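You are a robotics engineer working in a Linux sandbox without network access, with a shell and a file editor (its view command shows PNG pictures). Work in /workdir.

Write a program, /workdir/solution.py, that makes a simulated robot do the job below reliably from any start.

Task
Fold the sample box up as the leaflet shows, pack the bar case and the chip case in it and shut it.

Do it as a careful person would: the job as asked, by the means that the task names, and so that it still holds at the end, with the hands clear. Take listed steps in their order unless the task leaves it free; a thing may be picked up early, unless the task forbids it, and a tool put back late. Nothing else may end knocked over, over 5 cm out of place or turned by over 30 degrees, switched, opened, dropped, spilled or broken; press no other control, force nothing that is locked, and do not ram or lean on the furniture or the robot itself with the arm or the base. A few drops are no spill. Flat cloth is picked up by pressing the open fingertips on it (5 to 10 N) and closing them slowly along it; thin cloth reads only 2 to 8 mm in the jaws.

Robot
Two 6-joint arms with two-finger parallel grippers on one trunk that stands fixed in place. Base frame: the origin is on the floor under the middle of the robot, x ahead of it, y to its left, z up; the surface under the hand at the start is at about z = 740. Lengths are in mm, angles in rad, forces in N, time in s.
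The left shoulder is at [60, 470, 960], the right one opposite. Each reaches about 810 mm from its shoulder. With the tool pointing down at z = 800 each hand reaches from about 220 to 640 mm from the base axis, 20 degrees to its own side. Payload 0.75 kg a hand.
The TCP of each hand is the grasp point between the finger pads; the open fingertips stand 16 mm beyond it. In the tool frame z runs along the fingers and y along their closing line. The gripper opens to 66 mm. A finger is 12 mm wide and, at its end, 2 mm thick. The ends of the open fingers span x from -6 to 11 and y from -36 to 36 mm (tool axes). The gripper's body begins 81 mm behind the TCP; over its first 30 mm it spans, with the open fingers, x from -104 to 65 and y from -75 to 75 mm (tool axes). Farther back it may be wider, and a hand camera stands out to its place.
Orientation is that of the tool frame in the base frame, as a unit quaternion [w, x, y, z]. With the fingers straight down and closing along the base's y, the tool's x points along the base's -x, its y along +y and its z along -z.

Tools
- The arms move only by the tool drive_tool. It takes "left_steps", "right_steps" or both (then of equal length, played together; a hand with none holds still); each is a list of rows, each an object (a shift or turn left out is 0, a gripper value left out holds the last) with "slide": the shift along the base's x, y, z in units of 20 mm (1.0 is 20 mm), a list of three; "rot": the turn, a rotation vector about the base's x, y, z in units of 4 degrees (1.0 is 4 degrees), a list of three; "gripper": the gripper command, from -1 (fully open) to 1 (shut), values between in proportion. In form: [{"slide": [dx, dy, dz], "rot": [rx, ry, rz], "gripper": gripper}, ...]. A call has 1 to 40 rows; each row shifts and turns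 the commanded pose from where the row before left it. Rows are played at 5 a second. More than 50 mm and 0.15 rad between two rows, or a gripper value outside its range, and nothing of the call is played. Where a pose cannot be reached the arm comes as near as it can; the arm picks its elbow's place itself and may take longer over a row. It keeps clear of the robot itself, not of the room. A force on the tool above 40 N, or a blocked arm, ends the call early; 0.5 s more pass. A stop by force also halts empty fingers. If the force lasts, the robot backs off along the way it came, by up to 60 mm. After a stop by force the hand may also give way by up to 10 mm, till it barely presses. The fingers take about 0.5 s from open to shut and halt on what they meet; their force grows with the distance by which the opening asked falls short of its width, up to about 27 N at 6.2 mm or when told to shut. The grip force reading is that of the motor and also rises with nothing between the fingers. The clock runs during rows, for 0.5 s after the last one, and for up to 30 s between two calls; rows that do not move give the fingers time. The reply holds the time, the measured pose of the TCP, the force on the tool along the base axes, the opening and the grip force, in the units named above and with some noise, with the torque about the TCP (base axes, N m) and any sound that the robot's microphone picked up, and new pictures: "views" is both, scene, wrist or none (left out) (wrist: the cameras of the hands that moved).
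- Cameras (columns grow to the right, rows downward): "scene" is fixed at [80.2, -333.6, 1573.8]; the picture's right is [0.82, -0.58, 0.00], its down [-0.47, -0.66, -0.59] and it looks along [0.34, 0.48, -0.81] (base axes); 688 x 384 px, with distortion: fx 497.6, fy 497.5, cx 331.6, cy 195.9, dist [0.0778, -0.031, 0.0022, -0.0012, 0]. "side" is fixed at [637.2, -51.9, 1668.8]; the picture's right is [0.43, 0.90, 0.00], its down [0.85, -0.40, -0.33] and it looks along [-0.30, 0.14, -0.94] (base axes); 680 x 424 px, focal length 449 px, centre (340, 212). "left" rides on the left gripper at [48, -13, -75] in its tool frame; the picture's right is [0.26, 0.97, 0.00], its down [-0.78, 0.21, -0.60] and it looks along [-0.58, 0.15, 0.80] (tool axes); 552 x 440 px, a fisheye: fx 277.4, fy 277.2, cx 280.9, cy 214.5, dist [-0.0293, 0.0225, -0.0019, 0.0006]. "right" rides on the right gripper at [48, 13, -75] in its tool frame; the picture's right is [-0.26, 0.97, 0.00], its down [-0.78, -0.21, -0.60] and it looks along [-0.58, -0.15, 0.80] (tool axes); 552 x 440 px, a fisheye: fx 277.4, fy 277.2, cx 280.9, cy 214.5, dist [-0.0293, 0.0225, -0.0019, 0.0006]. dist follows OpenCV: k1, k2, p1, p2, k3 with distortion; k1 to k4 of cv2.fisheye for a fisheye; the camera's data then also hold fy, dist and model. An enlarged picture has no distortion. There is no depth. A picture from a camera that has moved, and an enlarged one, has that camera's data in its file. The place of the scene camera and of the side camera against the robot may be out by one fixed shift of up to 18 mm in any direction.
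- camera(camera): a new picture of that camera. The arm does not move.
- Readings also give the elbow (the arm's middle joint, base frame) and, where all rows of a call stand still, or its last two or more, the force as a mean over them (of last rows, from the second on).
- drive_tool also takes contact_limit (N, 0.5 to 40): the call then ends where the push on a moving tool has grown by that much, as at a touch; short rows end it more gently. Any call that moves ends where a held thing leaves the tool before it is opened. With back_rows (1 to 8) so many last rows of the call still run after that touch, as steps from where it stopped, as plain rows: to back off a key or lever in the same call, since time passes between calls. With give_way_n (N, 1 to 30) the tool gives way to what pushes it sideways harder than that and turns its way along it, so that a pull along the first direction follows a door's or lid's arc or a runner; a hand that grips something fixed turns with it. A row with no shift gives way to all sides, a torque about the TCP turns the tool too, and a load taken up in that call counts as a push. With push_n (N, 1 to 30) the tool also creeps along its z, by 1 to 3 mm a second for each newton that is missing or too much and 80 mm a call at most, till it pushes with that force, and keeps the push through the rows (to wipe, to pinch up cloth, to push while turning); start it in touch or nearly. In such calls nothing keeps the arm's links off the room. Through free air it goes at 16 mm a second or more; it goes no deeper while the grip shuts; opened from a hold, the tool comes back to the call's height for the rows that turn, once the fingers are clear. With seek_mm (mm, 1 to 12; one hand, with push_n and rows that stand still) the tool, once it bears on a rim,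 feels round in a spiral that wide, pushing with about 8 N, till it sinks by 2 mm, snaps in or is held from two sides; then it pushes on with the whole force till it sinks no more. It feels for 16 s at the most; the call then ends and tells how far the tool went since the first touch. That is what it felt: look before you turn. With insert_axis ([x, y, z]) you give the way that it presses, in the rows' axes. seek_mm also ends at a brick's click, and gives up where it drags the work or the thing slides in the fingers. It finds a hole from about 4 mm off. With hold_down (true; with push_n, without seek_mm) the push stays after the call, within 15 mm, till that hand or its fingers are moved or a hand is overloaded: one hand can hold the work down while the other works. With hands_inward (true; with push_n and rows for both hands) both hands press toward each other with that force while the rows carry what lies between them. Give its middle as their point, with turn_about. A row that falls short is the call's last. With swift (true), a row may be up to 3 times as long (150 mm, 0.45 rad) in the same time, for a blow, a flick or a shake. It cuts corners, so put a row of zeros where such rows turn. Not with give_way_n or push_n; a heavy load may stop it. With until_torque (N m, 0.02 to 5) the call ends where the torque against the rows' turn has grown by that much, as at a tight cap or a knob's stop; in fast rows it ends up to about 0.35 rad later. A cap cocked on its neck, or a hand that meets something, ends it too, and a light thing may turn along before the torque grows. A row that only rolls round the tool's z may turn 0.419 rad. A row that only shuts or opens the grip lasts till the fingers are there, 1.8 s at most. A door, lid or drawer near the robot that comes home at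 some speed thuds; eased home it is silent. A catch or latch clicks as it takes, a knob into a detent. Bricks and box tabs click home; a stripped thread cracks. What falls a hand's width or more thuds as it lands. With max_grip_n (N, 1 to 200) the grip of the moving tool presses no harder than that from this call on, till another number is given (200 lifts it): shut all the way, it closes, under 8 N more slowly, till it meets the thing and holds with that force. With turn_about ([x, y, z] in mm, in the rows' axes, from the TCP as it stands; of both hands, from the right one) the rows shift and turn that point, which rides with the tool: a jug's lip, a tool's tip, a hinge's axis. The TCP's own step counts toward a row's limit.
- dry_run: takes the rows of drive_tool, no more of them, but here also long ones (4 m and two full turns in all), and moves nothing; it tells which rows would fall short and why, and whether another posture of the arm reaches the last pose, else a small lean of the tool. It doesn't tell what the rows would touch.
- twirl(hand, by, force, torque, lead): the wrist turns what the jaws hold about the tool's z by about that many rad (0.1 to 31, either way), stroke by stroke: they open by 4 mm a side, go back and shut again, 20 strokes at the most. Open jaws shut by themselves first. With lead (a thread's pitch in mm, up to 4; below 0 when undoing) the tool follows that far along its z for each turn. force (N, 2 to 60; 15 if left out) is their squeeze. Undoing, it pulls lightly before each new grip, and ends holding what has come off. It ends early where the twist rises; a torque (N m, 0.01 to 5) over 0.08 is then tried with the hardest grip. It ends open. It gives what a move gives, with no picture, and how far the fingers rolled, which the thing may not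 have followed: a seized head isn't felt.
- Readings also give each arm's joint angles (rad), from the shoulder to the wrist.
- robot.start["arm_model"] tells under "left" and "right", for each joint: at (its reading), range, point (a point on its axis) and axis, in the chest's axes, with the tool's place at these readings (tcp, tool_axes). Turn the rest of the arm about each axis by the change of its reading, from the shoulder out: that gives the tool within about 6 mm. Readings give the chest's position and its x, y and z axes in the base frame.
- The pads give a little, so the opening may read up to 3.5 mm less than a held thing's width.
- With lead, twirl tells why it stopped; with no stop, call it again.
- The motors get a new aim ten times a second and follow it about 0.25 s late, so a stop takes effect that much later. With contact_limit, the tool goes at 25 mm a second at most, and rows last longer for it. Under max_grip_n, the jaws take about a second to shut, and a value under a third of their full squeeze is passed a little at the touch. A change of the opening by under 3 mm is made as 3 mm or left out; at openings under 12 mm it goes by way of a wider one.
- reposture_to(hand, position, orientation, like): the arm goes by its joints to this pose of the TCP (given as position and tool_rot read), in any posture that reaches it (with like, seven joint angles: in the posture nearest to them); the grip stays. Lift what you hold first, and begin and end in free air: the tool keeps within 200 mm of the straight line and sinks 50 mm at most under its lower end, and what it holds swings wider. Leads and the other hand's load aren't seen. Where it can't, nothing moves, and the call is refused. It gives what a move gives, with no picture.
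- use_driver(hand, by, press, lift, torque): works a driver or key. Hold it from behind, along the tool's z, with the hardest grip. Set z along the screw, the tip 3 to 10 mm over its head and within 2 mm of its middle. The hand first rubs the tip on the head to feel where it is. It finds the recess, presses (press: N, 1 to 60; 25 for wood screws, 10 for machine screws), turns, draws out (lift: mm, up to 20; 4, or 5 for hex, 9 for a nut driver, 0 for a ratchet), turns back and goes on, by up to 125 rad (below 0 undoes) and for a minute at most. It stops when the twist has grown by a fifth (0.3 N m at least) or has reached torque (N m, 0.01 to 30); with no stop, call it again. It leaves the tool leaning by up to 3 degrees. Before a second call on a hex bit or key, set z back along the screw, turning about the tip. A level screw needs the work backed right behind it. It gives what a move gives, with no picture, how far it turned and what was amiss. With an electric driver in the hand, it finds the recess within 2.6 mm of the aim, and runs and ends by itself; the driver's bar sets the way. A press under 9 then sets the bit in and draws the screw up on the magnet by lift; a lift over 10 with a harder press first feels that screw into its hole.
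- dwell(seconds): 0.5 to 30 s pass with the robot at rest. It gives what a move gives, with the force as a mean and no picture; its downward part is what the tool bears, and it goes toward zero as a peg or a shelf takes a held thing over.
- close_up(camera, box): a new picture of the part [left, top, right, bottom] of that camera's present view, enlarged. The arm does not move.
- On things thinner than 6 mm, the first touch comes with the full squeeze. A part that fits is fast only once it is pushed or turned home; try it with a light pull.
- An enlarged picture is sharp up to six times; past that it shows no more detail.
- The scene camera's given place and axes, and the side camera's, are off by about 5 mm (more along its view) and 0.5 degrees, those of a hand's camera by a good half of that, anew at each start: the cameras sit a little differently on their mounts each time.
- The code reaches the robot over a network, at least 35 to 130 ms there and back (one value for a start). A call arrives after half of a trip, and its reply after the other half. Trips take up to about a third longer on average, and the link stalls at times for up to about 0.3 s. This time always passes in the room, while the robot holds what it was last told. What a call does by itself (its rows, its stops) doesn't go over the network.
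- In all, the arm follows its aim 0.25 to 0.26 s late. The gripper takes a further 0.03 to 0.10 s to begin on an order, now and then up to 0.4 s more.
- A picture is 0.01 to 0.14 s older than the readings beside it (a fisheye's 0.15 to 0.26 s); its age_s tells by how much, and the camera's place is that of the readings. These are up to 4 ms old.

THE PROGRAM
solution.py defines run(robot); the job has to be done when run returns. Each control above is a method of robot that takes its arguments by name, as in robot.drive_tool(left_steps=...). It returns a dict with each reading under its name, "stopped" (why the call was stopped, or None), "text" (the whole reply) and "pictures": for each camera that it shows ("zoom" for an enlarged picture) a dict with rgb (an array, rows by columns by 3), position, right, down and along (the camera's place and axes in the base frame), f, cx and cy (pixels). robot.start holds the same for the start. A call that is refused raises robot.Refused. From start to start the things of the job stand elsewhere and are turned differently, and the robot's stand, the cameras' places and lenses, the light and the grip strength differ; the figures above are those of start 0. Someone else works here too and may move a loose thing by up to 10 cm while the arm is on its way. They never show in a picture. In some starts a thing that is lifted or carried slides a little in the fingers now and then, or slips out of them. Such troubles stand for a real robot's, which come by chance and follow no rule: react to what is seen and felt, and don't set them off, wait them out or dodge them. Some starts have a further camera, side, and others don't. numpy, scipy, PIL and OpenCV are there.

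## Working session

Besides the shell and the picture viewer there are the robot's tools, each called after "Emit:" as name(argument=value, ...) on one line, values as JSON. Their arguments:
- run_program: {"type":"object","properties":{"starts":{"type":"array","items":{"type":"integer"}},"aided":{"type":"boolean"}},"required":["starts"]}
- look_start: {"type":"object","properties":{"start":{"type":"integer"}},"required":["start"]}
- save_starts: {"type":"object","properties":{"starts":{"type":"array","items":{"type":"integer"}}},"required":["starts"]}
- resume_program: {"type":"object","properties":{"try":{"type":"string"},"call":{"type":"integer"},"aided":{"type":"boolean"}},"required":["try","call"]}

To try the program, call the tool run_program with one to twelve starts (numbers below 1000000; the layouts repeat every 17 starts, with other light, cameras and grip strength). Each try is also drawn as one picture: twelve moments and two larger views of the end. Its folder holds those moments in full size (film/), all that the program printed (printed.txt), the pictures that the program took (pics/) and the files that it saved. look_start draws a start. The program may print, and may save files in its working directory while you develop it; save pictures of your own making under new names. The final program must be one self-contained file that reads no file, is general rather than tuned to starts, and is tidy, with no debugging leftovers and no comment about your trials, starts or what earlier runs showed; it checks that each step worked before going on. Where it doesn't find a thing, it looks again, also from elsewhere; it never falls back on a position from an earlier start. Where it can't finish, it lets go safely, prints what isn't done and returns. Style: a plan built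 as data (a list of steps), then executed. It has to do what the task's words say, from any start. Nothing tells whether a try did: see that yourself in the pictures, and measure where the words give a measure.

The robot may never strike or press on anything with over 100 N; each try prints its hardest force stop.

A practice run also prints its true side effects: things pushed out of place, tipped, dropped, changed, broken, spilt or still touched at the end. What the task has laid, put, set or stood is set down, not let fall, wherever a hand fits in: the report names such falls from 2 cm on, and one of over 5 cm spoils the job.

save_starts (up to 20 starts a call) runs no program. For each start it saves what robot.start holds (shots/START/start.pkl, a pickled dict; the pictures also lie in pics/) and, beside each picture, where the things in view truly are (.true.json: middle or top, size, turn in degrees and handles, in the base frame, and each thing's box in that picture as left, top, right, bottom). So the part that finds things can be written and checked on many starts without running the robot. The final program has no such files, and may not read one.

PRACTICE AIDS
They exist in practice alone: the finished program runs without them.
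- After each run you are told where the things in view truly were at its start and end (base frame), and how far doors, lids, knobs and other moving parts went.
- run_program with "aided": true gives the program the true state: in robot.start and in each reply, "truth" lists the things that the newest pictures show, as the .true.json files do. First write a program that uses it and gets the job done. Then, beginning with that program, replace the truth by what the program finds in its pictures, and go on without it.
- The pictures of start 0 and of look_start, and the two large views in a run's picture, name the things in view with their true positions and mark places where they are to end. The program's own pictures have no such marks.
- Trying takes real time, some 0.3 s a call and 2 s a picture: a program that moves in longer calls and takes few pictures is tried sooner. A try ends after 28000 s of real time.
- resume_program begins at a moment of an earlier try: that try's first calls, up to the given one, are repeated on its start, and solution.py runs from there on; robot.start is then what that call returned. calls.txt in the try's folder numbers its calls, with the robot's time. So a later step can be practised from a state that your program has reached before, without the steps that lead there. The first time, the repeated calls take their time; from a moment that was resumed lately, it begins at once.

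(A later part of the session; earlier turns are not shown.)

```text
truly, parts that move: sample box back wall turns from 90 (shut) to 0 (open) degrees: -0 at the start, -0.5 to 90.5 on the way, 88 at the end; sample box left side turns from 90 (shut) to 0 (open) degrees: -0 at the start, -0 to 150.2 on the way, 89.9 at the end; sample box left back ear turns from 90 (shut) to 0 (open) degrees: 0 at the start, -34.5 to 153.2 on the way, 89.5 at the end; sample box front wall turns from 90 (shut) to 0 (open) degrees: -0 at the start, -3.9 to 90.5 on the way, 89.5 at the end; sample box left front ear turns from 90 (shut) to 0 (open) degrees: -0 at the start, -34.1 to 153.4 on the way, 89.6 at the end; sample box right side turns from 90 (shut) to 0 (open) degrees: -0 at the start, -0 to 144.2 on the way, 89.8 at the end; sample box lid turns from 90 (shut) to 0 (open) degrees: -0 at the start, -0.1 to 95.3 on the way, 95.3 at the end; sample box right back ear turns from 90 (shut) to 0 (open) degrees: 0 at the start, -17 to 153 on the way, 89.5 at the end
set the chip case aside: the chip case is not as it was
fold up the near side: stopped in row 3 (right hand): the force on the tool passed its limit at 40 N (the readings are from after the stop)
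The box is folded, packed and shut.

start 403: the program ran to its end; ended at 913 s after 494 calls; force stops 0; side effects: none; picture: runs/086_start403/film.png
truly, at the start (base frame, mm): sample box middle [479.0, 96.0, 741.0], turned 6.0 degrees; bar case middle [380.0, -255.0, 748.0], turned -8.0 degrees; sample box inside top [479.0, 97.0, 743.0], turned 6.0 degrees; chip case middle [323.0, -84.0, 748.0], turned 1.0 degrees; sample box left side middle [379.0, 85.0, 741.0], turned to -0.0 degrees (shut 90.0, open 0.0); sample box inner wall middle [495.0, -54.0, 741.0], turned to -0.0 degrees (shut 90.0, open 0.0); sample box left front ear middle [388.0, 3.0, 741.0], turned to -0.0 degrees (shut 90.0, open 0.0); sample box left back ear middle [370.0, 167.0, 741.0], turned to 0.0 degrees (shut 90.0, open 0.0); sample box wall top middle [492.0, -22.0, 741.0], turned to -0.0 degrees (shut 90.0, open 0.0); sample box front wall middle [488.0, 10.0, 741.0], turned to -0.0 degrees (shut 90.0, open 0.0); sample box left lid wing middle [374.0, 254.0, 741.0], turned to 0.0 degrees (shut 90.0, open 0.0); sample box back wall middle [470.0, 181.0, 741.0], turned to -0.0 degrees (shut 90.0, open 0.0); sample box lid middle [461.0, 261.0, 741.0], turned to -0.0 degrees (shut 90.0, open 0.0); sample box right front ear middle [588.0, 25.0, 741.0], turned to -0.0 degrees (shut 90.0, open 0.0); sample box right side middle [579.0, 107.0, 741.0], turned to -0.0 degrees (shut 90.0, open 0.0); sample box right back ear middle [570.0, 189.0, 741.0], turned to 0.0 degrees (shut 90.0, open 0.0)
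truly, at the end (base frame, mm): sample box middle [353.0, -21.0, 741.0], turned 2.0 degrees; bar case middle [350.0, -17.0, 751.0], turned -178.0 degrees; sample box inside top [352.0, -20.0, 743.0], turned 2.0 degrees; chip case middle [348.0, -20.0, 767.0], turned -178.0 degrees; sample box wall top middle [354.0, -75.0, 799.0], turned to 94.8 degrees (shut 90.0, open 0.0); sample box front wall middle [354.0, -78.0, 771.0], turned to 89.5 degrees (shut 90.0, open 0.0); sample box inner wall middle [354.0, -71.0, 770.0], turned to 84.4 degrees (shut 90.0, open 0.0); sample box lid flap middle [354.0, -66.0, 769.0], turned to 84.4 degrees (shut 90.0, open 0.0); sample box back wall middle [351.0, 36.0, 771.0], turned to 88.0 degrees (shut 90.0, open 0.0); sample box left back ear middle [309.0, 31.0, 771.0], turned to 89.5 degrees (shut 90.0, open 0.0); sample box lid middle [352.0, -14.0, 796.0], turned to 95.3 degrees (shut 90.0, open 0.0); sample box right back ear middle [393.0, 33.0, 771.0], turned to 89.5 degrees (shut 90.0, open 0.0); sample box left side middle [281.0, -23.0, 771.0], turned to 89.9 degrees (shut 90.0, open 0.0); sample box left lid wing middle [287.0, -18.0, 776.0], turned to 94.4 degrees (shut 90.0, open 0.0); sample box right lid wing middle [419.0, -14.0, 776.0], turned to 91.1 degrees (shut 90.0, open 0.0); sample box right side middle [424.0, -19.0, 771.0], turned to 89.8 degrees (shut 90.0, open 0.0)
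truly, parts that move: sample box left side turns from 90 (shut) to 0 (open) degrees: -0 at the start, -0 to 148.7 on the way, 89.9 at the end; sample box inner wall turns from 90 (shut) to 0 (open) degrees: -0 at the start, -0 to 104.7 on the way, 84.4 at the end; sample box left front ear turns from 90 (shut) to 0 (open) degrees: -0 at the start, -27.9 to 152.9 on the way, 89.6 at the end; sample box left back ear turns from 90 (shut) to 0 (open) degrees: 0 at the start, -28.2 to 153.3 on the way, 89.5 at the end; sample box wall top turns from 90 (shut) to 0 (open) degrees: -0 at the start, -0.9 to 96.9 on the way, 94.8 at the end; sample box front wall turns from 90 (shut) to 0 (open) degrees: -0 at the start, -3.7 to 90.5 on the way, 89.5 at the end; sample box left lid wing turns from 90 (shut) to 0 (open) degrees: 0 at the start, 0 to 161 on the way, 94.4 at the end; sample box back wall turns from 90 (shut) to 0 (open) degrees: -0 at the start, -1.7 to 90.5 on the way, 88 at the end
pack the bar case: the bar case is not as it was
The box is folded, packed and shut.

start 404: the program ran to its end; ended at 864 s after 444 calls; force stops 0; side effects: none; picture: runs/086_start404/film.png
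truly, at the start (base frame, mm): sample box middle [324.0, 120.0, 741.0], turned -2.0 degrees; bar case middle [367.0, -175.0, 748.0], turned -153.0 degrees; sample box inside top [324.0, 122.0, 743.0], turned -2.0 degrees; chip case middle [540.0, -120.0, 748.0], turned -175.0 degrees; sample box back wall middle [327.0, 206.0, 741.0], turned to -0.0 degrees (shut 90.0, open 0.0); sample box front wall middle [322.0, 34.0, 741.0], turned to -0.0 degrees (shut 90.0, open 0.0); sample box right side middle [425.0, 117.0, 741.0], turned to -0.0 degrees (shut 90.0, open 0.0); sample box left side middle [224.0, 123.0, 741.0], turned to -0.0 degrees (shut 90.0, open 0.0); sample box right back ear middle [427.0, 200.0, 741.0], turned to 0.0 degrees (shut 90.0, open 0.0); sample box wall top middle [321.0, 2.0, 741.0], turned to -0.0 degrees (shut 90.0, open 0.0); sample box left back ear middle [227.0, 206.0, 741.0], turned to 0.0 degrees (shut 90.0, open 0.0); sample box right front ear middle [422.0, 34.0, 741.0], turned to -0.0 degrees (shut 90.0, open 0.0); sample box left front ear middle [221.0, 41.0, 741.0], turned to -0.0 degrees (shut 90.0, open 0.0); sample box inner wall middle [320.0, -30.0, 741.0], turned to -0.0 degrees (shut 90.0, open 0.0); sample box lid middle [330.0, 286.0, 741.0], turned to -0.0 degrees (shut 90.0, open 0.0); sample box right lid wing middle [417.0, 286.0, 741.0], turned to 0.0 degrees (shut 90.0, open 0.0)
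truly, at the end (base frame, mm): sample box middle [358.0, -10.0, 741.0], turned 0.0 degrees; bar case middle [355.0, -8.0, 751.0], turned 0.0 degrees; sample box inside top [358.0, -8.0, 743.0], turned 0.0 degrees; chip case middle [358.0, -7.0, 767.0], turned 1.0 degrees; sample box wall top middle [358.0, -63.0, 799.0], turned to 94.5 degrees (shut 90.0, open 0.0); sample box front wall middle [358.0, -66.0, 771.0], turned to 89.5 degrees (shut 90.0, open 0.0); sample box left front ear middle [316.0, -63.0, 771.0], turned to 89.6 degrees (shut 90.0, open 0.0); sample box inner wall middle [358.0, -59.0, 770.0], turned to 84.8 degrees (shut 90.0, open 0.0); sample box lid flap middle [358.0, -55.0, 771.0], turned to 85.2 degrees (shut 90.0, open 0.0); sample box right front ear middle [400.0, -63.0, 771.0], turned to 89.6 degrees (shut 90.0, open 0.0); sample box back wall middle [357.0, 48.0, 771.0], turned to 88.0 degrees (shut 90.0, open 0.0); sample box left back ear middle [315.0, 44.0, 771.0], turned to 89.7 degrees (shut 90.0, open 0.0); sample box right back ear middle [400.0, 44.0, 771.0], turned to 89.8 degrees (shut 90.0, open 0.0); sample box lid middle [358.0, -3.0, 797.0], turned to 94.6 degrees (shut 90.0, open 0.0); sample box left lid wing middle [292.0, -5.0, 777.0], turned to 94.4 degrees (shut 90.0, open 0.0); sample box left side middle [286.0, -10.0, 771.0], turned to 89.8 degrees (shut 90.0, open 0.0)
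truly, parts that move: sample box back wall turns from 90 (shut) to 0 (open) degrees: -0 at the start, -1.1 to 90.5 on the way, 88 at the end; sample box front wall turns from 90 (shut) to 0 (open) degrees: -0 at the start, -5.4 to 90.5 on the way, 89.5 at the end; sample box right side turns from 90 (shut) to 0 (open) degrees: -0 at the start, -0 to 145.1 on the way, 89.8 at the end; sample box left side turns from 90 (shut) to 0 (open) degrees: -0 at the start, -0 to 147.6 on the way, 89.8 at the end; sample box right back ear turns from 90 (shut) to 0 (open) degrees: 0 at the start, -19.3 to 153.2 on the way, 89.8 at the end; sample box wall top turns from 90 (shut) to 0 (open) degrees: -0 at the start, -0.7 to 97 on the way, 94.5 at the end; sample box left back ear turns from 90 (shut) to 0 (open) degrees: 0 at the start, -26.2 to 153.5 on the way, 89.7 at the end; sample box right front ear turns from 90 (shut) to 0 (open) degrees: -0 at the start, -19.1 to 153.8 on the way, 89.6 at the end
The box is folded, packed and shut.

start 405: the program ran to its end; ended at 959 s after 490 calls; force stops 0; side effects: none; picture: runs/086_start405/film.png
truly, at the start (base frame, mm): sample box middle [307.0, 132.0, 741.0], turned -7.0 degrees; bar case middle [312.0, -156.0, 748.0], turned 10.0 degrees; sample box inside top [307.0, 134.0, 743.0], turned -7.0 degrees; chip case middle [448.0, -99.0, 748.0], turned 133.0 degrees; sample box inner wall middle [288.0, -17.0, 741.0], turned to -0.0 degrees (shut 90.0, open 0.0); sample box right front ear middle [396.0, 38.0, 741.0], turned to -0.0 degrees (shut 90.0, open 0.0); sample box wall top middle [292.0, 15.0, 741.0], turned to -0.0 degrees (shut 90.0, open 0.0); sample box back wall middle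 [318.0, 217.0, 741.0], turned to -0.0 degrees (shut 90.0, open 0.0); sample box front wall middle [296.0, 47.0, 741.0], turned to -0.0 degrees (shut 90.0, open 0.0); sample box left side middle [207.0, 145.0, 741.0], turned to -0.0 degrees (shut 90.0, open 0.0); sample box right side middle [407.0, 119.0, 741.0], turned to -0.0 degrees (shut 90.0, open 0.0); sample box left back ear middle [218.0, 227.0, 741.0], turned to 0.0 degrees (shut 90.0, open 0.0); sample box right back ear middle [417.0, 201.0, 741.0], turned to 0.0 degrees (shut 90.0, open 0.0); sample box lid middle [328.0, 297.0, 741.0], turned to -0.0 degrees (shut 90.0, open 0.0); sample box left front ear middle [197.0, 63.0, 741.0], turned to -0.0 degrees (shut 90.0, open 0.0); sample box left lid wing middle [242.0, 311.0, 741.0], turned to 0.0 degrees (shut 90.0, open 0.0)
truly, at the end (base frame, mm): sample box middle [356.0, -3.0, 741.0], turned 0.0 degrees; bar case middle [353.0, -2.0, 751.0], turned 180.0 degrees; sample box inside top [356.0, -2.0, 743.0], turned 0.0 degrees; chip case middle [355.0, -4.0, 767.0], turned 180.0 degrees; sample box wall top middle [355.0, -57.0, 799.0], turned to 94.8 degrees (shut 90.0, open 0.0); sample box front wall middle [355.0, -60.0, 771.0], turned to 89.5 degrees (shut 90.0, open 0.0); sample box left front ear middle [313.0, -56.0, 771.0], turned to 89.6 degrees (shut 90.0, open 0.0); sample box back wall middle [356.0, 54.0, 771.0], turned to 88.0 degrees (shut 90.0, open 0.0); sample box inner wall middle [355.0, -53.0, 770.0], turned to 84.5 degrees (shut 90.0, open 0.0); sample box left back ear middle [314.0, 50.0, 771.0], turned to 89.5 degrees (shut 90.0, open 0.0); sample box right front ear middle [397.0, -57.0, 771.0], turned to 89.6 degrees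 (shut 90.0, open 0.0); sample box lid flap middle [355.0, -49.0, 769.0], turned to 84.5 degrees (shut 90.0, open 0.0); sample box right back ear middle [398.0, 50.0, 771.0], turned to 89.5 degrees (shut 90.0, open 0.0); sample box lid middle [356.0, 4.0, 796.0], turned to 95.3 degrees (shut 90.0, open 0.0); sample box left lid wing middle [291.0, 3.0, 776.0], turned to 95.6 degrees (shut 90.0, open 0.0); sample box left side middle [284.0, -3.0, 771.0], turned to 89.8 degrees (shut 90.0, open 0.0)
truly, parts that move: sample box inner wall turns from 90 (shut) to 0 (open) degrees: -0 at the start, -0 to 109.8 on the way, 84.5 at the end; sample box right front ear turns from 90 (shut) to 0 (open) degrees: -0 at the start, -17.1 to 155.1 on the way, 89.6 at the end; sample box wall top turns from 90 (shut) to 0 (open) degrees: -0 at the start, -0.9 to 96.9 on the way, 94.8 at the end; sample box back wall turns from 90 (shut) to 0 (open) degrees: -0 at the start, -0.6 to 90.5 on the way, 88 at the end; sample box front wall turns from 90 (shut) to 0 (open) degrees: -0 at the start, -7.2 to 90.5 on the way, 89.5 at the end; sample box left side turns from 90 (shut) to 0 (open) degrees: -0 at the start, -0 to 148 on the way, 89.8 at the end; sample box right side turns from 90 (shut) to 0 (open) degrees: -0 at the start, -0 to 144.3 on the way, 89.8 at the end; sample box left back ear turns from 90 (shut) to 0 (open) degrees: 0 at the start, -27.4 to 153.2 on the way, 89.5 at the end
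The box is folded, packed and shut.

start 406: the program ran to its end; ended at 957 s after 488 calls; force stops 0; side effects: none; picture: runs/086_start406/film.png
truly, at the start (base frame, mm): sample box middle [482.0, 217.0, 741.0], turned 162.0 degrees; bar case middle [377.0, -119.0, 748.0], turned 175.0 degrees; sample box inside top [482.0, 215.0, 743.0], turned 162.0 degrees; chip case middle [505.0, -125.0, 748.0], turned -88.0 degrees; sample box right back ear middle [361.0, 170.0, 741.0], turned to 0.0 degrees (shut 90.0, open 0.0); sample box right side middle [387.0, 249.0, 741.0], turned to -0.0 degrees (shut 90.0, open 0.0); sample box lid flap middle [406.0, -13.0, 741.0], turned to -0.0 degrees (shut 90.0, open 0.0); sample box back wall middle [455.0, 135.0, 741.0], turned to -0.0 degrees (shut 90.0, open 0.0); sample box right lid wing middle [346.0, 84.0, 741.0], turned to 0.0 degrees (shut 90.0, open 0.0); sample box right front ear middle [413.0, 327.0, 741.0], turned to -0.0 degrees (shut 90.0, open 0.0); sample box lid middle [430.0, 59.0, 741.0], turned to -0.0 degrees (shut 90.0, open 0.0); sample box front wall middle [509.0, 298.0, 741.0], turned to -0.0 degrees (shut 90.0, open 0.0); sample box wall top middle [520.0, 329.0, 741.0], turned to -0.0 degrees (shut 90.0, open 0.0); sample box left lid wing middle [511.0, 29.0, 741.0], turned to 0.0 degrees (shut 90.0, open 0.0); sample box left back ear middle [551.0, 107.0, 741.0], turned to 0.0 degrees (shut 90.0, open 0.0); sample box left side middle [578.0, 185.0, 741.0], turned to -0.0 degrees (shut 90.0, open 0.0)
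truly, at the end (base frame, mm): sample box middle [365.0, 3.0, 741.0], turned 175.0 degrees; bar case middle [363.0, 0.0, 751.0], turned -5.0 degrees; sample box inside top [364.0, 2.0, 743.0], turned 175.0 degrees; chip case middle [366.0, 2.0, 767.0], turned 174.0 degrees; sample box wall top middle [369.0, 57.0, 799.0], turned to 94.9 degrees (shut 90.0, open 0.0); sample box right front ear middle [327.0, 60.0, 771.0], turned to 89.6 degrees (shut 90.0, open 0.0); sample box front wall middle [370.0, 60.0, 771.0], turned to 89.5 degrees (shut 90.0, open 0.0); sample box back wall middle [359.0, -54.0, 771.0], turned to 88.0 degrees (shut 90.0, open 0.0); sample box inner wall middle [369.0, 53.0, 770.0], turned to 84.4 degrees (shut 90.0, open 0.0); sample box right back ear middle [318.0, -46.0, 771.0], turned to 89.5 degrees (shut 90.0, open 0.0); sample box lid flap middle [369.0, 48.0, 770.0], turned to 84.9 degrees (shut 90.0, open 0.0); sample box left back ear middle [402.0, -54.0, 771.0], turned to 89.5 degrees (shut 90.0, open 0.0); sample box left front ear middle [411.0, 53.0, 771.0], turned to 89.6 degrees (shut 90.0, open 0.0); sample box lid middle [364.0, -4.0, 797.0], turned to 94.9 degrees (shut 90.0, open 0.0); sample box right side middle [293.0, 10.0, 771.0], turned to 89.8 degrees (shut 90.0, open 0.0); sample box right lid wing middle [299.0, 4.0, 777.0], turned to 94.2 degrees (shut 90.0, open 0.0)
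truly, parts that move: sample box right back ear turns from 90 (shut) to 0 (open) degrees: 0 at the start, -27.7 to 153.2 on the way, 89.5 at the end; sample box right side turns from 90 (shut) to 0 (open) degrees: -0 at the start, -0 to 148.1 on the way, 89.8 at the end; sample box lid flap turns from 90 (shut) to 0 (open) degrees: -0 at the start, -9.6 to 115.1 on the way, 84.9 at the end; sample box back wall turns from 90 (shut) to 0 (open) degrees: -0 at the start, -0.6 to 90.5 on the way, 88 at the end; sample box right lid wing turns from 90 (shut) to 0 (open) degrees: 0 at the start, 0 to 159.6 on the way, 94.2 at the end; sample box right front ear turns from 90 (shut) to 0 (open) degrees: -0 at the start, -27.4 to 153.1 on the way, 89.6 at the end; sample box lid turns from 90 (shut) to 0 (open) degrees: -0 at the start, -0.1 to 94.9 on the way, 94.9 at the end; sample box front wall turns from 90 (shut) to 0 (open) degrees: -0 at the start, -4.6 to 90.5 on the way, 89.5 at the end
The box is folded, packed and shut.

start 407: the program ran to its end; ended at 984 s after 518 calls; force stops 0; side effects: none; picture: runs/086_start407/film.png
truly, at the start (base frame, mm): sample box middle [523.0, 218.0, 741.0], turned -22.0 degrees; bar case middle [328.0, -10.0, 748.0], turned 92.0 degrees; sample box inside top [524.0, 220.0, 743.0], turned -22.0 degrees; chip case middle [596.0, -53.0, 748.0], turned 110.0 degrees; sample box left side middle [430.0, 256.0, 741.0], turned to -0.0 degrees (shut 90.0, open 0.0); sample box left back ear middle [460.0, 332.0, 741.0], turned to 0.0 degrees (shut 90.0, open 0.0); sample box left front ear middle [399.0, 179.0, 741.0], turned to -0.0 degrees (shut 90.0, open 0.0); sample box back wall middle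 [555.0, 298.0, 741.0], turned to -0.0 degrees (shut 90.0, open 0.0); sample box front wall middle [491.0, 139.0, 741.0], turned to -0.0 degrees (shut 90.0, open 0.0); sample box left lid wing middle [505.0, 407.0, 741.0], turned to 0.0 degrees (shut 90.0, open 0.0); sample box inner wall middle [467.0, 79.0, 741.0], turned to -0.0 degrees (shut 90.0, open 0.0); sample box wall top middle [479.0, 108.0, 741.0], turned to -0.0 degrees (shut 90.0, open 0.0); sample box lid middle [585.0, 373.0, 741.0], turned to -0.0 degrees (shut 90.0, open 0.0); sample box right side middle [617.0, 181.0, 741.0], turned to -0.0 degrees (shut 90.0, open 0.0); sample box right back ear middle [647.0, 258.0, 741.0], turned to 0.0 degrees (shut 90.0, open 0.0); sample box right front ear middle [586.0, 104.0, 741.0], turned to -0.0 degrees (shut 90.0, open 0.0)
truly, at the end (base frame, mm): sample box middle [359.0, -10.0, 741.0], turned 1.0 degrees; bar case middle [360.0, -10.0, 751.0], turned -179.0 degrees; sample box inside top [359.0, -9.0, 743.0], turned 1.0 degrees; chip case middle [361.0, -13.0, 767.0], turned -179.0 degrees; sample box wall top middle [360.0, -64.0, 799.0], turned to 94.7 degrees (shut 90.0, open 0.0); sample box front wall middle [360.0, -67.0, 771.0], turned to 89.6 degrees (shut 90.0, open 0.0); sample box left front ear middle [318.0, -64.0, 771.0], turned to 89.6 degrees (shut 90.0, open 0.0); sample box inner wall middle [360.0, -60.0, 770.0], turned to 84.6 degrees (shut 90.0, open 0.0); sample box lid flap middle [360.0, -56.0, 769.0], turned to 84.1 degrees (shut 90.0, open 0.0); sample box right front ear middle [402.0, -63.0, 770.0], turned to 89.6 degrees (shut 90.0, open 0.0); sample box back wall middle [359.0, 47.0, 771.0], turned to 88.0 degrees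 (shut 90.0, open 0.0); sample box left back ear middle [317.0, 43.0, 771.0], turned to 89.5 degrees (shut 90.0, open 0.0); sample box right back ear middle [401.0, 43.0, 770.0], turned to 89.5 degrees (shut 90.0, open 0.0); sample box lid middle [359.0, -3.0, 796.0], turned to 95.6 degrees (shut 90.0, open 0.0); sample box left side middle [288.0, -11.0, 771.0], turned to 89.9 degrees (shut 90.0, open 0.0); sample box left lid wing middle [294.0, -5.0, 776.0], turned to 94.6 degrees (shut 90.0, open 0.0)
truly, parts that move: sample box left side turns from 90 (shut) to 0 (open) degrees: -0 at the start, -0 to 147.4 on the way, 89.9 at the end; sample box left back ear turns from 90 (shut) to 0 (open) degrees: 0 at the start, -25.6 to 153.7 on the way, 89.5 at the end; sample box left front ear turns from 90 (shut) to 0 (open) degrees: -0 at the start, -25.3 to 153.2 on the way, 89.6 at the end; sample box back wall turns from 90 (shut) to 0 (open) degrees: -0 at the start, -0.5 to 90.4 on the way, 88 at the end; sample box front wall turns from 90 (shut) to 0 (open) degrees: -0 at the start, -1.5 to 90.5 on the way, 89.6 at the end; sample box left lid wing turns from 90 (shut) to 0 (open) degrees: 0 at the start, 0 to 160.1 on the way, 94.6 at the end; sample box inner wall turns from 90 (shut) to 0 (open) degrees: -0 at the start, -0 to 105.8 on the way, 84.6 at the end; sample box wall top turns from 90 (shut) to 0 (open) degrees: -0 at the start, -0.8 to 97.9 on the way, 94.7 at the end
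The box is folded, packed and shut.

start 408: the program ran to its end; ended at 1040 s after 567 calls; force stops 0; side effects: none; picture: runs/086_start408/film.png
truly, at the start (base frame, mm): sample box middle [482.0, 92.0, 741.0], turned -8.0 degrees; bar case middle [266.0, -41.0, 748.0], turned -122.0 degrees; sample box inside top [483.0, 94.0, 743.0], turned -8.0 degrees; chip case middle [425.0, -170.0, 748.0], turned -157.0 degrees; sample box left side middle [383.0, 106.0, 741.0], turned to -0.0 degrees (shut 90.0, open 0.0); sample box inner wall middle [462.0, -57.0, 741.0], turned to -0.0 degrees (shut 90.0, open 0.0); sample box left front ear middle [371.0, 24.0, 741.0], turned to -0.0 degrees (shut 90.0, open 0.0); sample box left back ear middle [394.0, 188.0, 741.0], turned to 0.0 degrees (shut 90.0, open 0.0); sample box wall top middle [466.0, -25.0, 741.0], turned to -0.0 degrees (shut 90.0, open 0.0); sample box front wall middle [471.0, 7.0, 741.0], turned to -0.0 degrees (shut 90.0, open 0.0); sample box back wall middle [494.0, 177.0, 741.0], turned to -0.0 degrees (shut 90.0, open 0.0); sample box left lid wing middle [420.0, 271.0, 741.0], turned to 0.0 degrees (shut 90.0, open 0.0); sample box lid middle [505.0, 257.0, 741.0], turned to -0.0 degrees (shut 90.0, open 0.0); sample box right front ear middle [571.0, -4.0, 741.0], turned to -0.0 degrees (shut 90.0, open 0.0); sample box right side middle [582.0, 78.0, 741.0], turned to -0.0 degrees (shut 90.0, open 0.0); sample box right back ear middle [593.0, 160.0, 741.0], turned to 0.0 degrees (shut 90.0, open 0.0)
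truly, at the end (base frame, mm): sample box middle [357.0, -14.0, 741.0], turned 3.0 degrees; bar case middle [354.0, -10.0, 751.0], turned 4.0 degrees; sample box inside top [357.0, -12.0, 743.0], turned 3.0 degrees; chip case middle [354.0, -20.0, 767.0], turned 1.0 degrees; sample box wall top middle [359.0, -67.0, 799.0], turned to 94.8 degrees (shut 90.0, open 0.0); sample box front wall middle [359.0, -71.0, 771.0], turned to 89.5 degrees (shut 90.0, open 0.0); sample box inner wall middle [359.0, -64.0, 770.0], turned to 84.5 degrees (shut 90.0, open 0.0); sample box lid flap middle [359.0, -59.0, 772.0], turned to 86.2 degrees (shut 90.0, open 0.0); sample box back wall middle [354.0, 44.0, 771.0], turned to 88.0 degrees (shut 90.0, open 0.0); sample box left back ear middle [312.0, 37.0, 771.0], turned to 90.0 degrees (shut 90.0, open 0.0); sample box right back ear middle [396.0, 41.0, 771.0], turned to 90.1 degrees (shut 90.0, open 0.0); sample box lid middle [356.0, -7.0, 798.0], turned to 93.7 degrees (shut 90.0, open 0.0); sample box left lid wing middle [291.0, -12.0, 778.0], turned to 94.8 degrees (shut 90.0, open 0.0); sample box left side middle [285.0, -17.0, 771.0], turned to 89.8 degrees (shut 90.0, open 0.0); sample box right lid wing middle [422.0, -6.0, 778.0], turned to 93.9 degrees (shut 90.0, open 0.0); sample box right side middle [428.0, -11.0, 771.0], turned to 89.8 degrees (shut 90.0, open 0.0)
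truly, parts that move: sample box left side turns from 90 (shut) to 0 (open) degrees: -0 at the start, -0 to 147.6 on the way, 89.8 at the end; sample box inner wall turns from 90 (shut) to 0 (open) degrees: -0 at the start, -0 to 105.3 on the way, 84.5 at the end; sample box left front ear turns from 90 (shut) to 0 (open) degrees: -0 at the start, -25.9 to 153.6 on the way, 89.6 at the end; sample box left back ear turns from 90 (shut) to 0 (open) degrees: 0 at the start, -26.2 to 153.4 on the way, 90 at the end; sample box wall top turns from 90 (shut) to 0 (open) degrees: -0 at the start, -0.6 to 97.4 on the way, 94.8 at the end; sample box front wall turns from 90 (shut) to 0 (open) degrees: -0 at the start, -4.8 to 90.5 on the way, 89.5 at the end; sample box back wall turns from 90 (shut) to 0 (open) degrees: -0 at the start, -1.1 to 90.5 on the way, 88 at the end; sample box left lid wing turns from 90 (shut) to 0 (open) degrees: 0 at the start, 0 to 161 on the way, 94.8 at the end
pack the bar case: stopped in row 5 (right hand): the held thing left the tool
pack the chip case: stopped in row 16 (right hand): the held thing left the tool
The box is folded, packed and shut.

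start 409: the program ran to its end; ended at 1087 s after 592 calls; force stops 0; side effects: none; picture: runs/086_start409/film.png
truly, at the start (base frame, mm): sample box middle [285.0, 24.0, 741.0], turned 10.0 degrees; bar case middle [325.0, -248.0, 748.0], turned -12.0 degrees; sample box inside top [285.0, 26.0, 743.0], turned 10.0 degrees; chip case middle [439.0, -207.0, 748.0], turned -74.0 degrees; sample box back wall middle [271.0, 109.0, 741.0], turned to -0.0 degrees (shut 90.0, open 0.0); sample box right side middle [384.0, 41.0, 741.0], turned to -0.0 degrees (shut 90.0, open 0.0); sample box left side middle [186.0, 8.0, 741.0], turned to -0.0 degrees (shut 90.0, open 0.0); sample box front wall middle [299.0, -60.0, 741.0], turned to -0.0 degrees (shut 90.0, open 0.0); sample box right back ear middle [371.0, 122.0, 741.0], turned to 0.0 degrees (shut 90.0, open 0.0); sample box left back ear middle [172.0, 89.0, 741.0], turned to 0.0 degrees (shut 90.0, open 0.0); sample box wall top middle [305.0, -92.0, 741.0], turned to -0.0 degrees (shut 90.0, open 0.0); sample box right front ear middle [398.0, -41.0, 741.0], turned to -0.0 degrees (shut 90.0, open 0.0); sample box left front ear middle [200.0, -74.0, 741.0], turned to -0.0 degrees (shut 90.0, open 0.0); sample box lid middle [258.0, 188.0, 741.0], turned to -0.0 degrees (shut 90.0, open 0.0); sample box inner wall middle [310.0, -124.0, 741.0], turned to -0.0 degrees (shut 90.0, open 0.0); sample box right lid wing middle [343.0, 205.0, 741.0], turned to 0.0 degrees (shut 90.0, open 0.0)
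truly, at the end (base frame, mm): sample box middle [362.0, 0.0, 741.0], turned 1.0 degrees; bar case middle [361.0, 15.0, 751.0], turned 1.0 degrees; sample box inside top [362.0, 2.0, 743.0], turned 1.0 degrees; chip case middle [364.0, -18.0, 764.0], turned 1.0 degrees; sample box wall top middle [363.0, -54.0, 799.0], turned to 94.9 degrees (shut 90.0, open 0.0); sample box front wall middle [363.0, -57.0, 771.0], turned to 89.6 degrees (shut 90.0, open 0.0); sample box back wall middle [362.0, 58.0, 771.0], turned to 88.0 degrees (shut 90.0, open 0.0); sample box inner wall middle [363.0, -50.0, 770.0], turned to 84.4 degrees (shut 90.0, open 0.0); sample box left back ear middle [320.0, 53.0, 770.0], turned to 89.6 degrees (shut 90.0, open 0.0); sample box lid flap middle [363.0, -45.0, 769.0], turned to 84.1 degrees (shut 90.0, open 0.0); sample box right back ear middle [404.0, 54.0, 770.0], turned to 89.7 degrees (shut 90.0, open 0.0); sample box lid middle [362.0, 7.0, 796.0], turned to 95.6 degrees (shut 90.0, open 0.0); sample box left lid wing middle [296.0, 5.0, 776.0], turned to 91.5 degrees (shut 90.0, open 0.0); sample box left side middle [291.0, -1.0, 771.0], turned to 90.5 degrees (shut 90.0, open 0.0); sample box right lid wing middle [429.0, 6.0, 776.0], turned to 90.5 degrees (shut 90.0, open 0.0); sample box right side middle [434.0, 1.0, 771.0], turned to 90.8 degrees (shut 90.0, open 0.0)
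truly, parts that move: sample box back wall turns from 90 (shut) to 0 (open) degrees: -0 at the start, -0.5 to 90.5 on the way, 88 at the end; sample box right side turns from 90 (shut) to 0 (open) degrees: -0 at the start, -0 to 143.8 on the way, 90.8 at the end; sample box left side turns from 90 (shut) to 0 (open) degrees: -0 at the start, -0 to 148.9 on the way, 90.5 at the end; sample box front wall turns from 90 (shut) to 0 (open) degrees: -0 at the start, -0.8 to 90.5 on the way, 89.6 at the end; sample box right back ear turns from 90 (shut) to 0 (open) degrees: 0 at the start, -15.4 to 154.4 on the way, 89.7 at the end; sample box left back ear turns from 90 (shut) to 0 (open) degrees: 0 at the start, -29 to 153.9 on the way, 89.6 at the end; sample box wall top turns from 90 (shut) to 0 (open) degrees: -0 at the start, -0.8 to 97.5 on the way, 94.9 at the end; sample box right front ear turns from 90 (shut) to 0 (open) degrees: -0 at the start, -15.1 to 154.5 on the way, 89.6 at the end
shut the box: the lid is caught on the way down
shut the box: the lid is caught on the way down
The box is folded, packed and shut.

start 410: the program ran to its end; ended at 877 s after 462 calls; force stops 0; side effects: none; picture: runs/086_start410/film.png
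truly, at the start (base frame, mm): sample box middle [371.0, 103.0, 741.0], turned -3.0 degrees; bar case middle [460.0, -229.0, 748.0], turned 35.0 degrees; sample box inside top [371.0, 105.0, 743.0], turned -3.0 degrees; chip case middle [613.0, -116.0, 748.0], turned 148.0 degrees; sample box inner wall middle [363.0, -47.0, 741.0], turned to -0.0 degrees (shut 90.0, open 0.0); sample box wall top middle [365.0, -15.0, 741.0], turned to -0.0 degrees (shut 90.0, open 0.0); sample box front wall middle [367.0, 17.0, 741.0], turned to -0.0 degrees (shut 90.0, open 0.0); sample box left side middle [271.0, 108.0, 741.0], turned to -0.0 degrees (shut 90.0, open 0.0); sample box back wall middle [376.0, 189.0, 741.0], turned to -0.0 degrees (shut 90.0, open 0.0); sample box right front ear middle [467.0, 15.0, 741.0], turned to -0.0 degrees (shut 90.0, open 0.0); sample box left back ear middle [275.0, 191.0, 741.0], turned to 0.0 degrees (shut 90.0, open 0.0); sample box left front ear middle [266.0, 26.0, 741.0], turned to -0.0 degrees (shut 90.0, open 0.0); sample box right side middle [472.0, 98.0, 741.0], turned to -0.0 degrees (shut 90.0, open 0.0); sample box right back ear middle [476.0, 180.0, 741.0], turned to 0.0 degrees (shut 90.0, open 0.0); sample box lid middle [380.0, 269.0, 741.0], turned to -0.0 degrees (shut 90.0, open 0.0); sample box left lid wing middle [293.0, 276.0, 741.0], turned to 0.0 degrees (shut 90.0, open 0.0)
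truly, at the end (base frame, mm): sample box middle [355.0, -8.0, 741.0], turned -2.0 degrees; bar case middle [353.0, -6.0, 751.0], turned 179.0 degrees; sample box inside top [355.0, -7.0, 743.0], turned -2.0 degrees; chip case middle [357.0, -8.0, 767.0], turned -2.0 degrees; sample box wall top middle [353.0, -62.0, 799.0], turned to 94.9 degrees (shut 90.0, open 0.0); sample box front wall middle [352.0, -65.0, 771.0], turned to 89.5 degrees (shut 90.0, open 0.0); sample box left front ear middle [310.0, -60.0, 771.0], turned to 89.6 degrees (shut 90.0, open 0.0); sample box inner wall middle [353.0, -58.0, 770.0], turned to 84.4 degrees (shut 90.0, open 0.0); sample box right front ear middle [395.0, -63.0, 771.0], turned to 89.6 degrees (shut 90.0, open 0.0); sample box lid flap middle [353.0, -54.0, 769.0], turned to 84.3 degrees (shut 90.0, open 0.0); sample box back wall middle [357.0, 49.0, 771.0], turned to 88.1 degrees (shut 90.0, open 0.0); sample box left back ear middle [314.0, 47.0, 771.0], turned to 89.5 degrees (shut 90.0, open 0.0); sample box right back ear middle [399.0, 43.0, 771.0], turned to 89.5 degrees (shut 90.0, open 0.0); sample box lid middle [355.0, -1.0, 796.0], turned to 95.4 degrees (shut 90.0, open 0.0); sample box left side middle [283.0, -6.0, 771.0], turned to 89.9 degrees (shut 90.0, open 0.0); sample box left lid wing middle [289.0, 0.0, 776.0], turned to 93.7 degrees (shut 90.0, open 0.0)
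truly, parts that move: sample box inner wall turns from 90 (shut) to 0 (open) degrees: -0 at the start, -0 to 106.4 on the way, 84.4 at the end; sample box wall top turns from 90 (shut) to 0 (open) degrees: -0 at the start, -0.7 to 97 on the way, 94.9 at the end; sample box front wall turns from 90 (shut) to 0 (open) degrees: -0 at the start, -4.4 to 90.5 on the way, 89.5 at the end; sample box left side turns from 90 (shut) to 0 (open) degrees: -0 at the start, -0 to 146.8 on the way, 89.9 at the end; sample box back wall turns from 90 (shut) to 0 (open) degrees: -0 at the start, -0.5 to 90.5 on the way, 88.1 at the end; sample box right front ear turns from 90 (shut) to 0 (open) degrees: -0 at the start, -16.2 to 154 on the way, 89.6 at the end; sample box left back ear turns from 90 (shut) to 0 (open) degrees: 0 at the start, -23.8 to 153.4 on the way, 89.5 at the end; sample box left front ear turns from 90 (shut) to 0 (open) degrees: -0 at the start, -23.6 to 153.3 on the way, 89.6 at the end
The box is folded, packed and shut.

start 411: the program ran to its end; ended at 1096 s after 592 calls; force stops 2, the hardest at 40 N; side effects: none; picture: runs/086_start411/film.png
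truly, at the start (base frame, mm): sample box middle [309.0, 235.0, 741.0], turned 37.0 degrees; bar case middle [381.0, -103.0, 748.0], turned -110.0 degrees; sample box inside top [308.0, 237.0, 743.0], turned 37.0 degrees; chip case middle [494.0, 5.0, 748.0], turned 81.0 degrees; sample box right back ear middle [339.0, 362.0, 741.0], turned to 0.0 degrees (shut 90.0, open 0.0); sample box left front ear middle [278.0, 109.0, 741.0], turned to -0.0 degrees (shut 90.0, open 0.0); sample box right side middle [389.0, 296.0, 741.0], turned to -0.0 degrees (shut 90.0, open 0.0); sample box right lid wing middle [277.0, 423.0, 741.0], turned to 0.0 degrees (shut 90.0, open 0.0); sample box back wall middle [257.0, 304.0, 741.0], turned to -0.0 degrees (shut 90.0, open 0.0); sample box inner wall middle [399.0, 115.0, 741.0], turned to -0.0 degrees (shut 90.0, open 0.0); sample box right front ear middle [439.0, 229.0, 741.0], turned to -0.0 degrees (shut 90.0, open 0.0); sample box wall top middle [380.0, 141.0, 741.0], turned to -0.0 degrees (shut 90.0, open 0.0); sample box lid middle [209.0, 368.0, 741.0], turned to -0.0 degrees (shut 90.0, open 0.0); sample box front wall middle [360.0, 167.0, 741.0], turned to -0.0 degrees (shut 90.0, open 0.0); sample box left side middle [228.0, 175.0, 741.0], turned to -0.0 degrees (shut 90.0, open 0.0); sample box lid flap middle [163.0, 429.0, 741.0], turned to -0.0 degrees (shut 90.0, open 0.0)
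truly, at the end (base frame, mm): sample box middle [355.0, -9.0, 741.0], turned 3.0 degrees; bar case middle [352.0, -5.0, 751.0], turned 4.0 degrees; sample box inside top [355.0, -8.0, 743.0], turned 3.0 degrees; chip case middle [358.0, -6.0, 767.0], turned -176.0 degrees; sample box wall top middle [358.0, -63.0, 799.0], turned to 94.6 degrees (shut 90.0, open 0.0); sample box front wall middle [358.0, -66.0, 771.0], turned to 89.5 degrees (shut 90.0, open 0.0); sample box inner wall middle [358.0, -59.0, 770.0], turned to 84.6 degrees (shut 90.0, open 0.0); sample box lid flap middle [358.0, -54.0, 769.0], turned to 84.2 degrees (shut 90.0, open 0.0); sample box back wall middle [351.0, 48.0, 771.0], turned to 88.1 degrees (shut 90.0, open 0.0); sample box left back ear middle [310.0, 41.0, 771.0], turned to 89.5 degrees (shut 90.0, open 0.0); sample box right back ear middle [394.0, 46.0, 771.0], turned to 90.1 degrees (shut 90.0, open 0.0); sample box lid middle [355.0, -2.0, 796.0], turned to 95.5 degrees (shut 90.0, open 0.0); sample box left side middle [283.0, -14.0, 771.0], turned to 89.9 degrees (shut 90.0, open 0.0); sample box left lid wing middle [289.0, -8.0, 776.0], turned to 94.1 degrees (shut 90.0, open 0.0); sample box right lid wing middle [420.0, 0.0, 776.0], turned to 93.2 degrees (shut 90.0, open 0.0); sample box right side middle [426.0, -5.0, 771.0], turned to 89.9 degrees (shut 90.0, open 0.0)
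truly, parts that move: sample box right back ear turns from 90 (shut) to 0 (open) degrees: 0 at the start, -15.4 to 153 on the way, 90.1 at the end; sample box left front ear turns from 90 (shut) to 0 (open) degrees: -0 at the start, -26 to 153 on the way, 89.6 at the end; sample box right side turns from 90 (shut) to 0 (open) degrees: -0 at the start, -0 to 143.8 on the way, 89.9 at the end; sample box right lid wing turns from 90 (shut) to 0 (open) degrees: 0 at the start, 0 to 157.7 on the way, 93.2 at the end; sample box back wall turns from 90 (shut) to 0 (open) degrees: -0 at the start, -0.8 to 90.5 on the way, 88.1 at the end; sample box inner wall turns from 90 (shut) to 0 (open) degrees: -0 at the start, -0 to 104.5 on the way, 84.6 at the end; sample box right front ear turns from 90 (shut) to 0 (open) degrees: -0 at the start, -15.1 to 153.4 on the way, 89.6 at the end; sample box wall top turns from 90 (shut) to 0 (open) degrees: -0 at the start, -0.7 to 97.5 on the way, 94.6 at the end
bring the blank between the hands: stopped in row 3 (left hand): the force on the tool passed its limit at 40 N (the readings are from after the stop)
draw the box nearer: stopped in row 3 (right hand): the force on the tool passed its limit at 40 N (the readings are from after the stop)
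pack the chip case: the chip case is not as it was
The box is folded, packed and shut.
```

View /workdir/runs/086_start409/film.png

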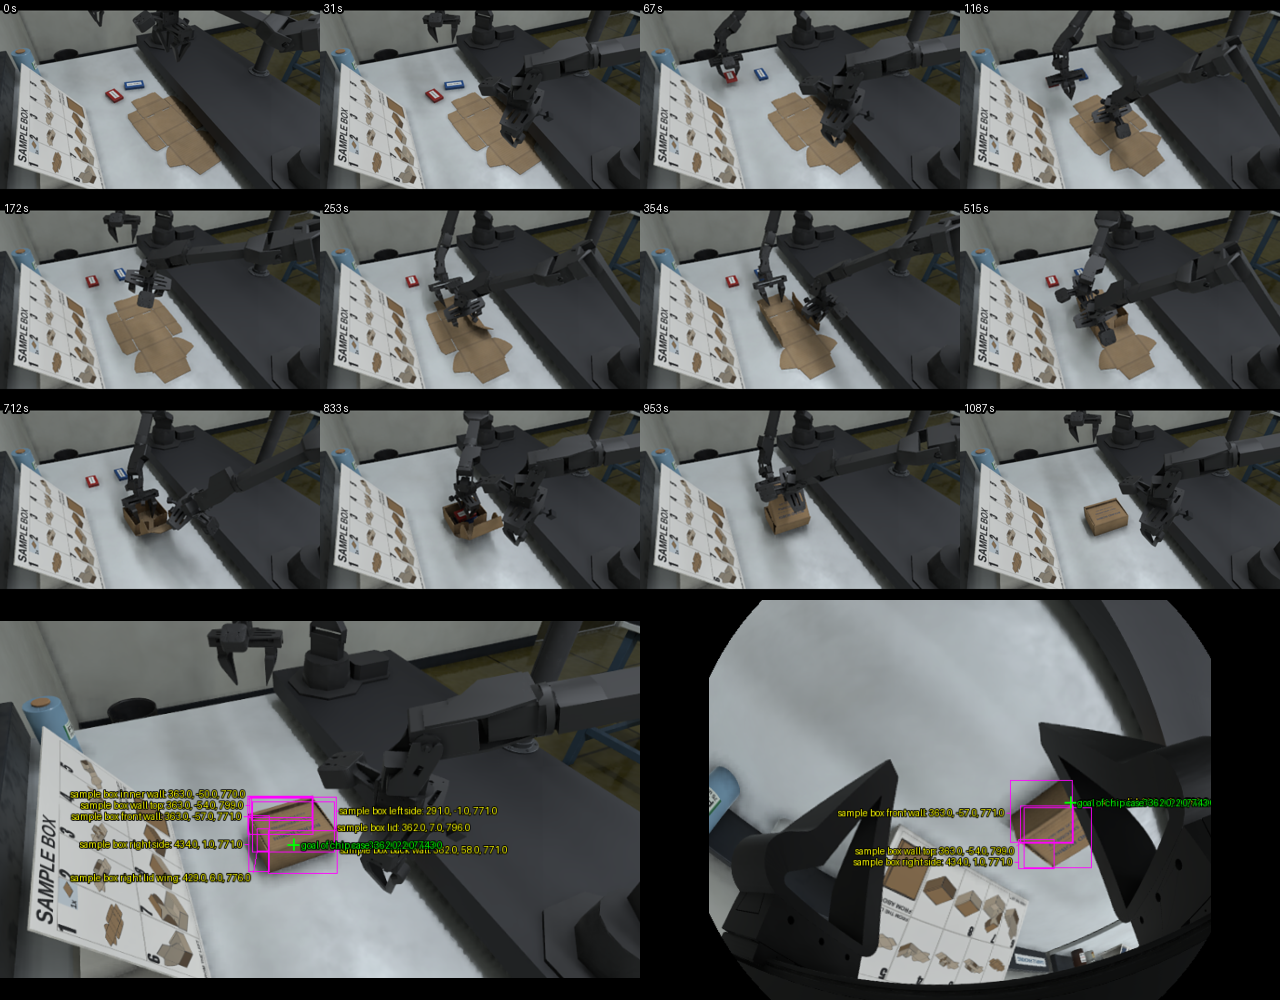

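View /workdir/runs/086_start408/film.png

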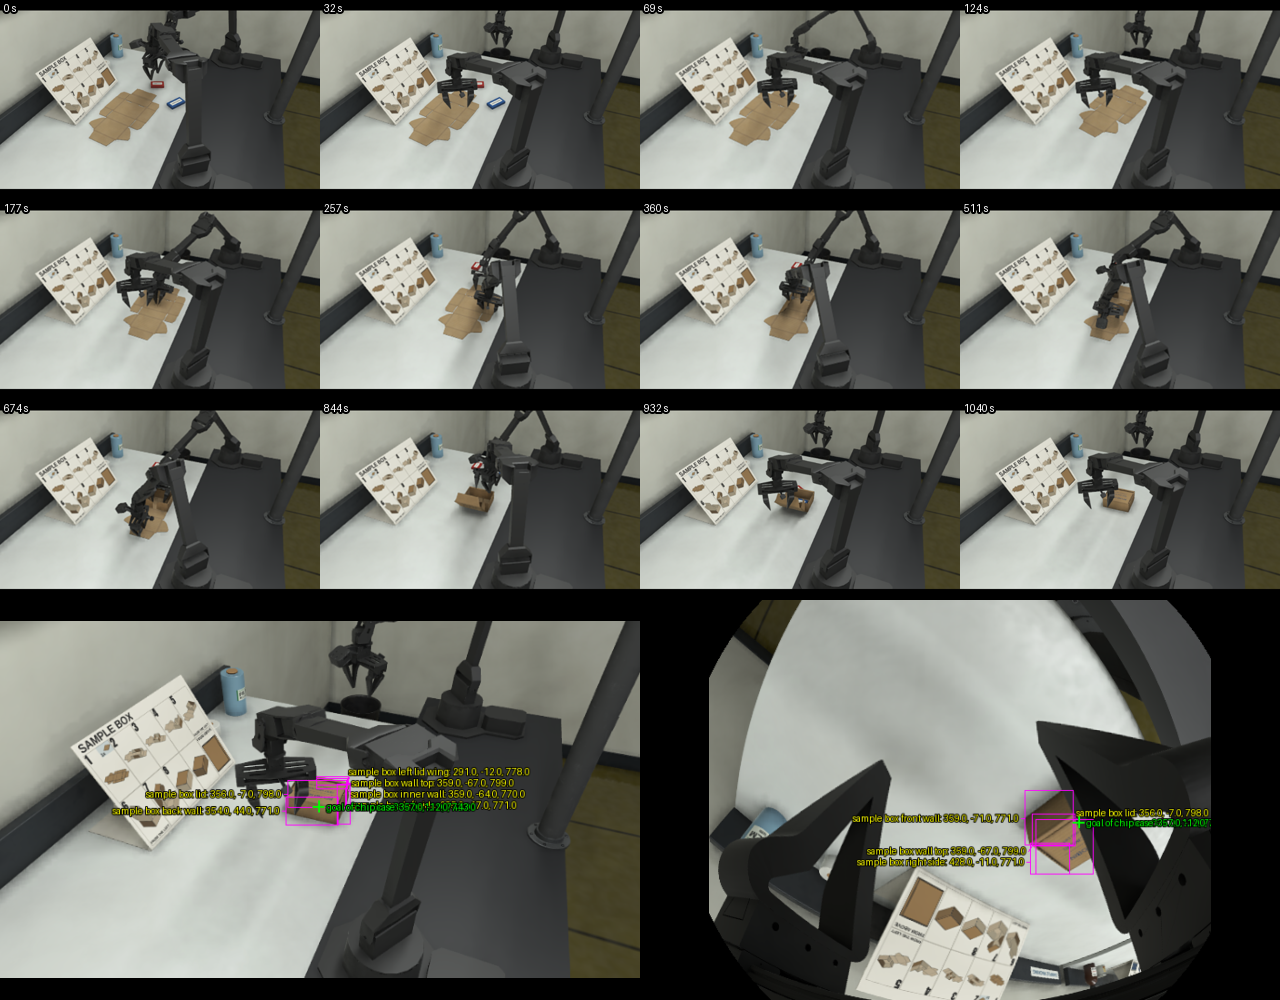

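```bash
cd /workdir && cp solution.py solution_086.py && rm -rf src_086 && cp -r src src_086; ls runs/086_start409 runs/086_start409/film; tail -150 runs/086_start409/calls.txt | cut -c1-160 | head -20
```

```text
runs/086_start409:
calls.txt
film
film.png
pics
printed.txt
solution.py

runs/086_start409/film:
00_0s.png
01_31s.png
02_67s.png
03_116s.png
04_172s.png
05_253s.png
06_354s.png
07_515s.png
08_712s.png
09_833s.png
10_953s.png
11_1087s.png
443 822.9 s camera
444 824.0 s drive_tool
445 825.5 s drive_tool
446 827.4 s drive_tool
447 831.8 s drive_tool
448 833.4 s drive_tool
449 834.5 s drive_tool
450 835.7 s drive_tool
451 837.3 s drive_tool
452 837.4 s camera
453 838.4 s drive_tool
454 843.2 s drive_tool
455 843.3 s camera
456 843.6 s camera
457 850.0 s drive_tool
458 850.1 s camera
459 851.5 s drive_tool
460 852.4 s drive_tool
461 853.2 s drive_tool
462 854.0 s drive_tool
```

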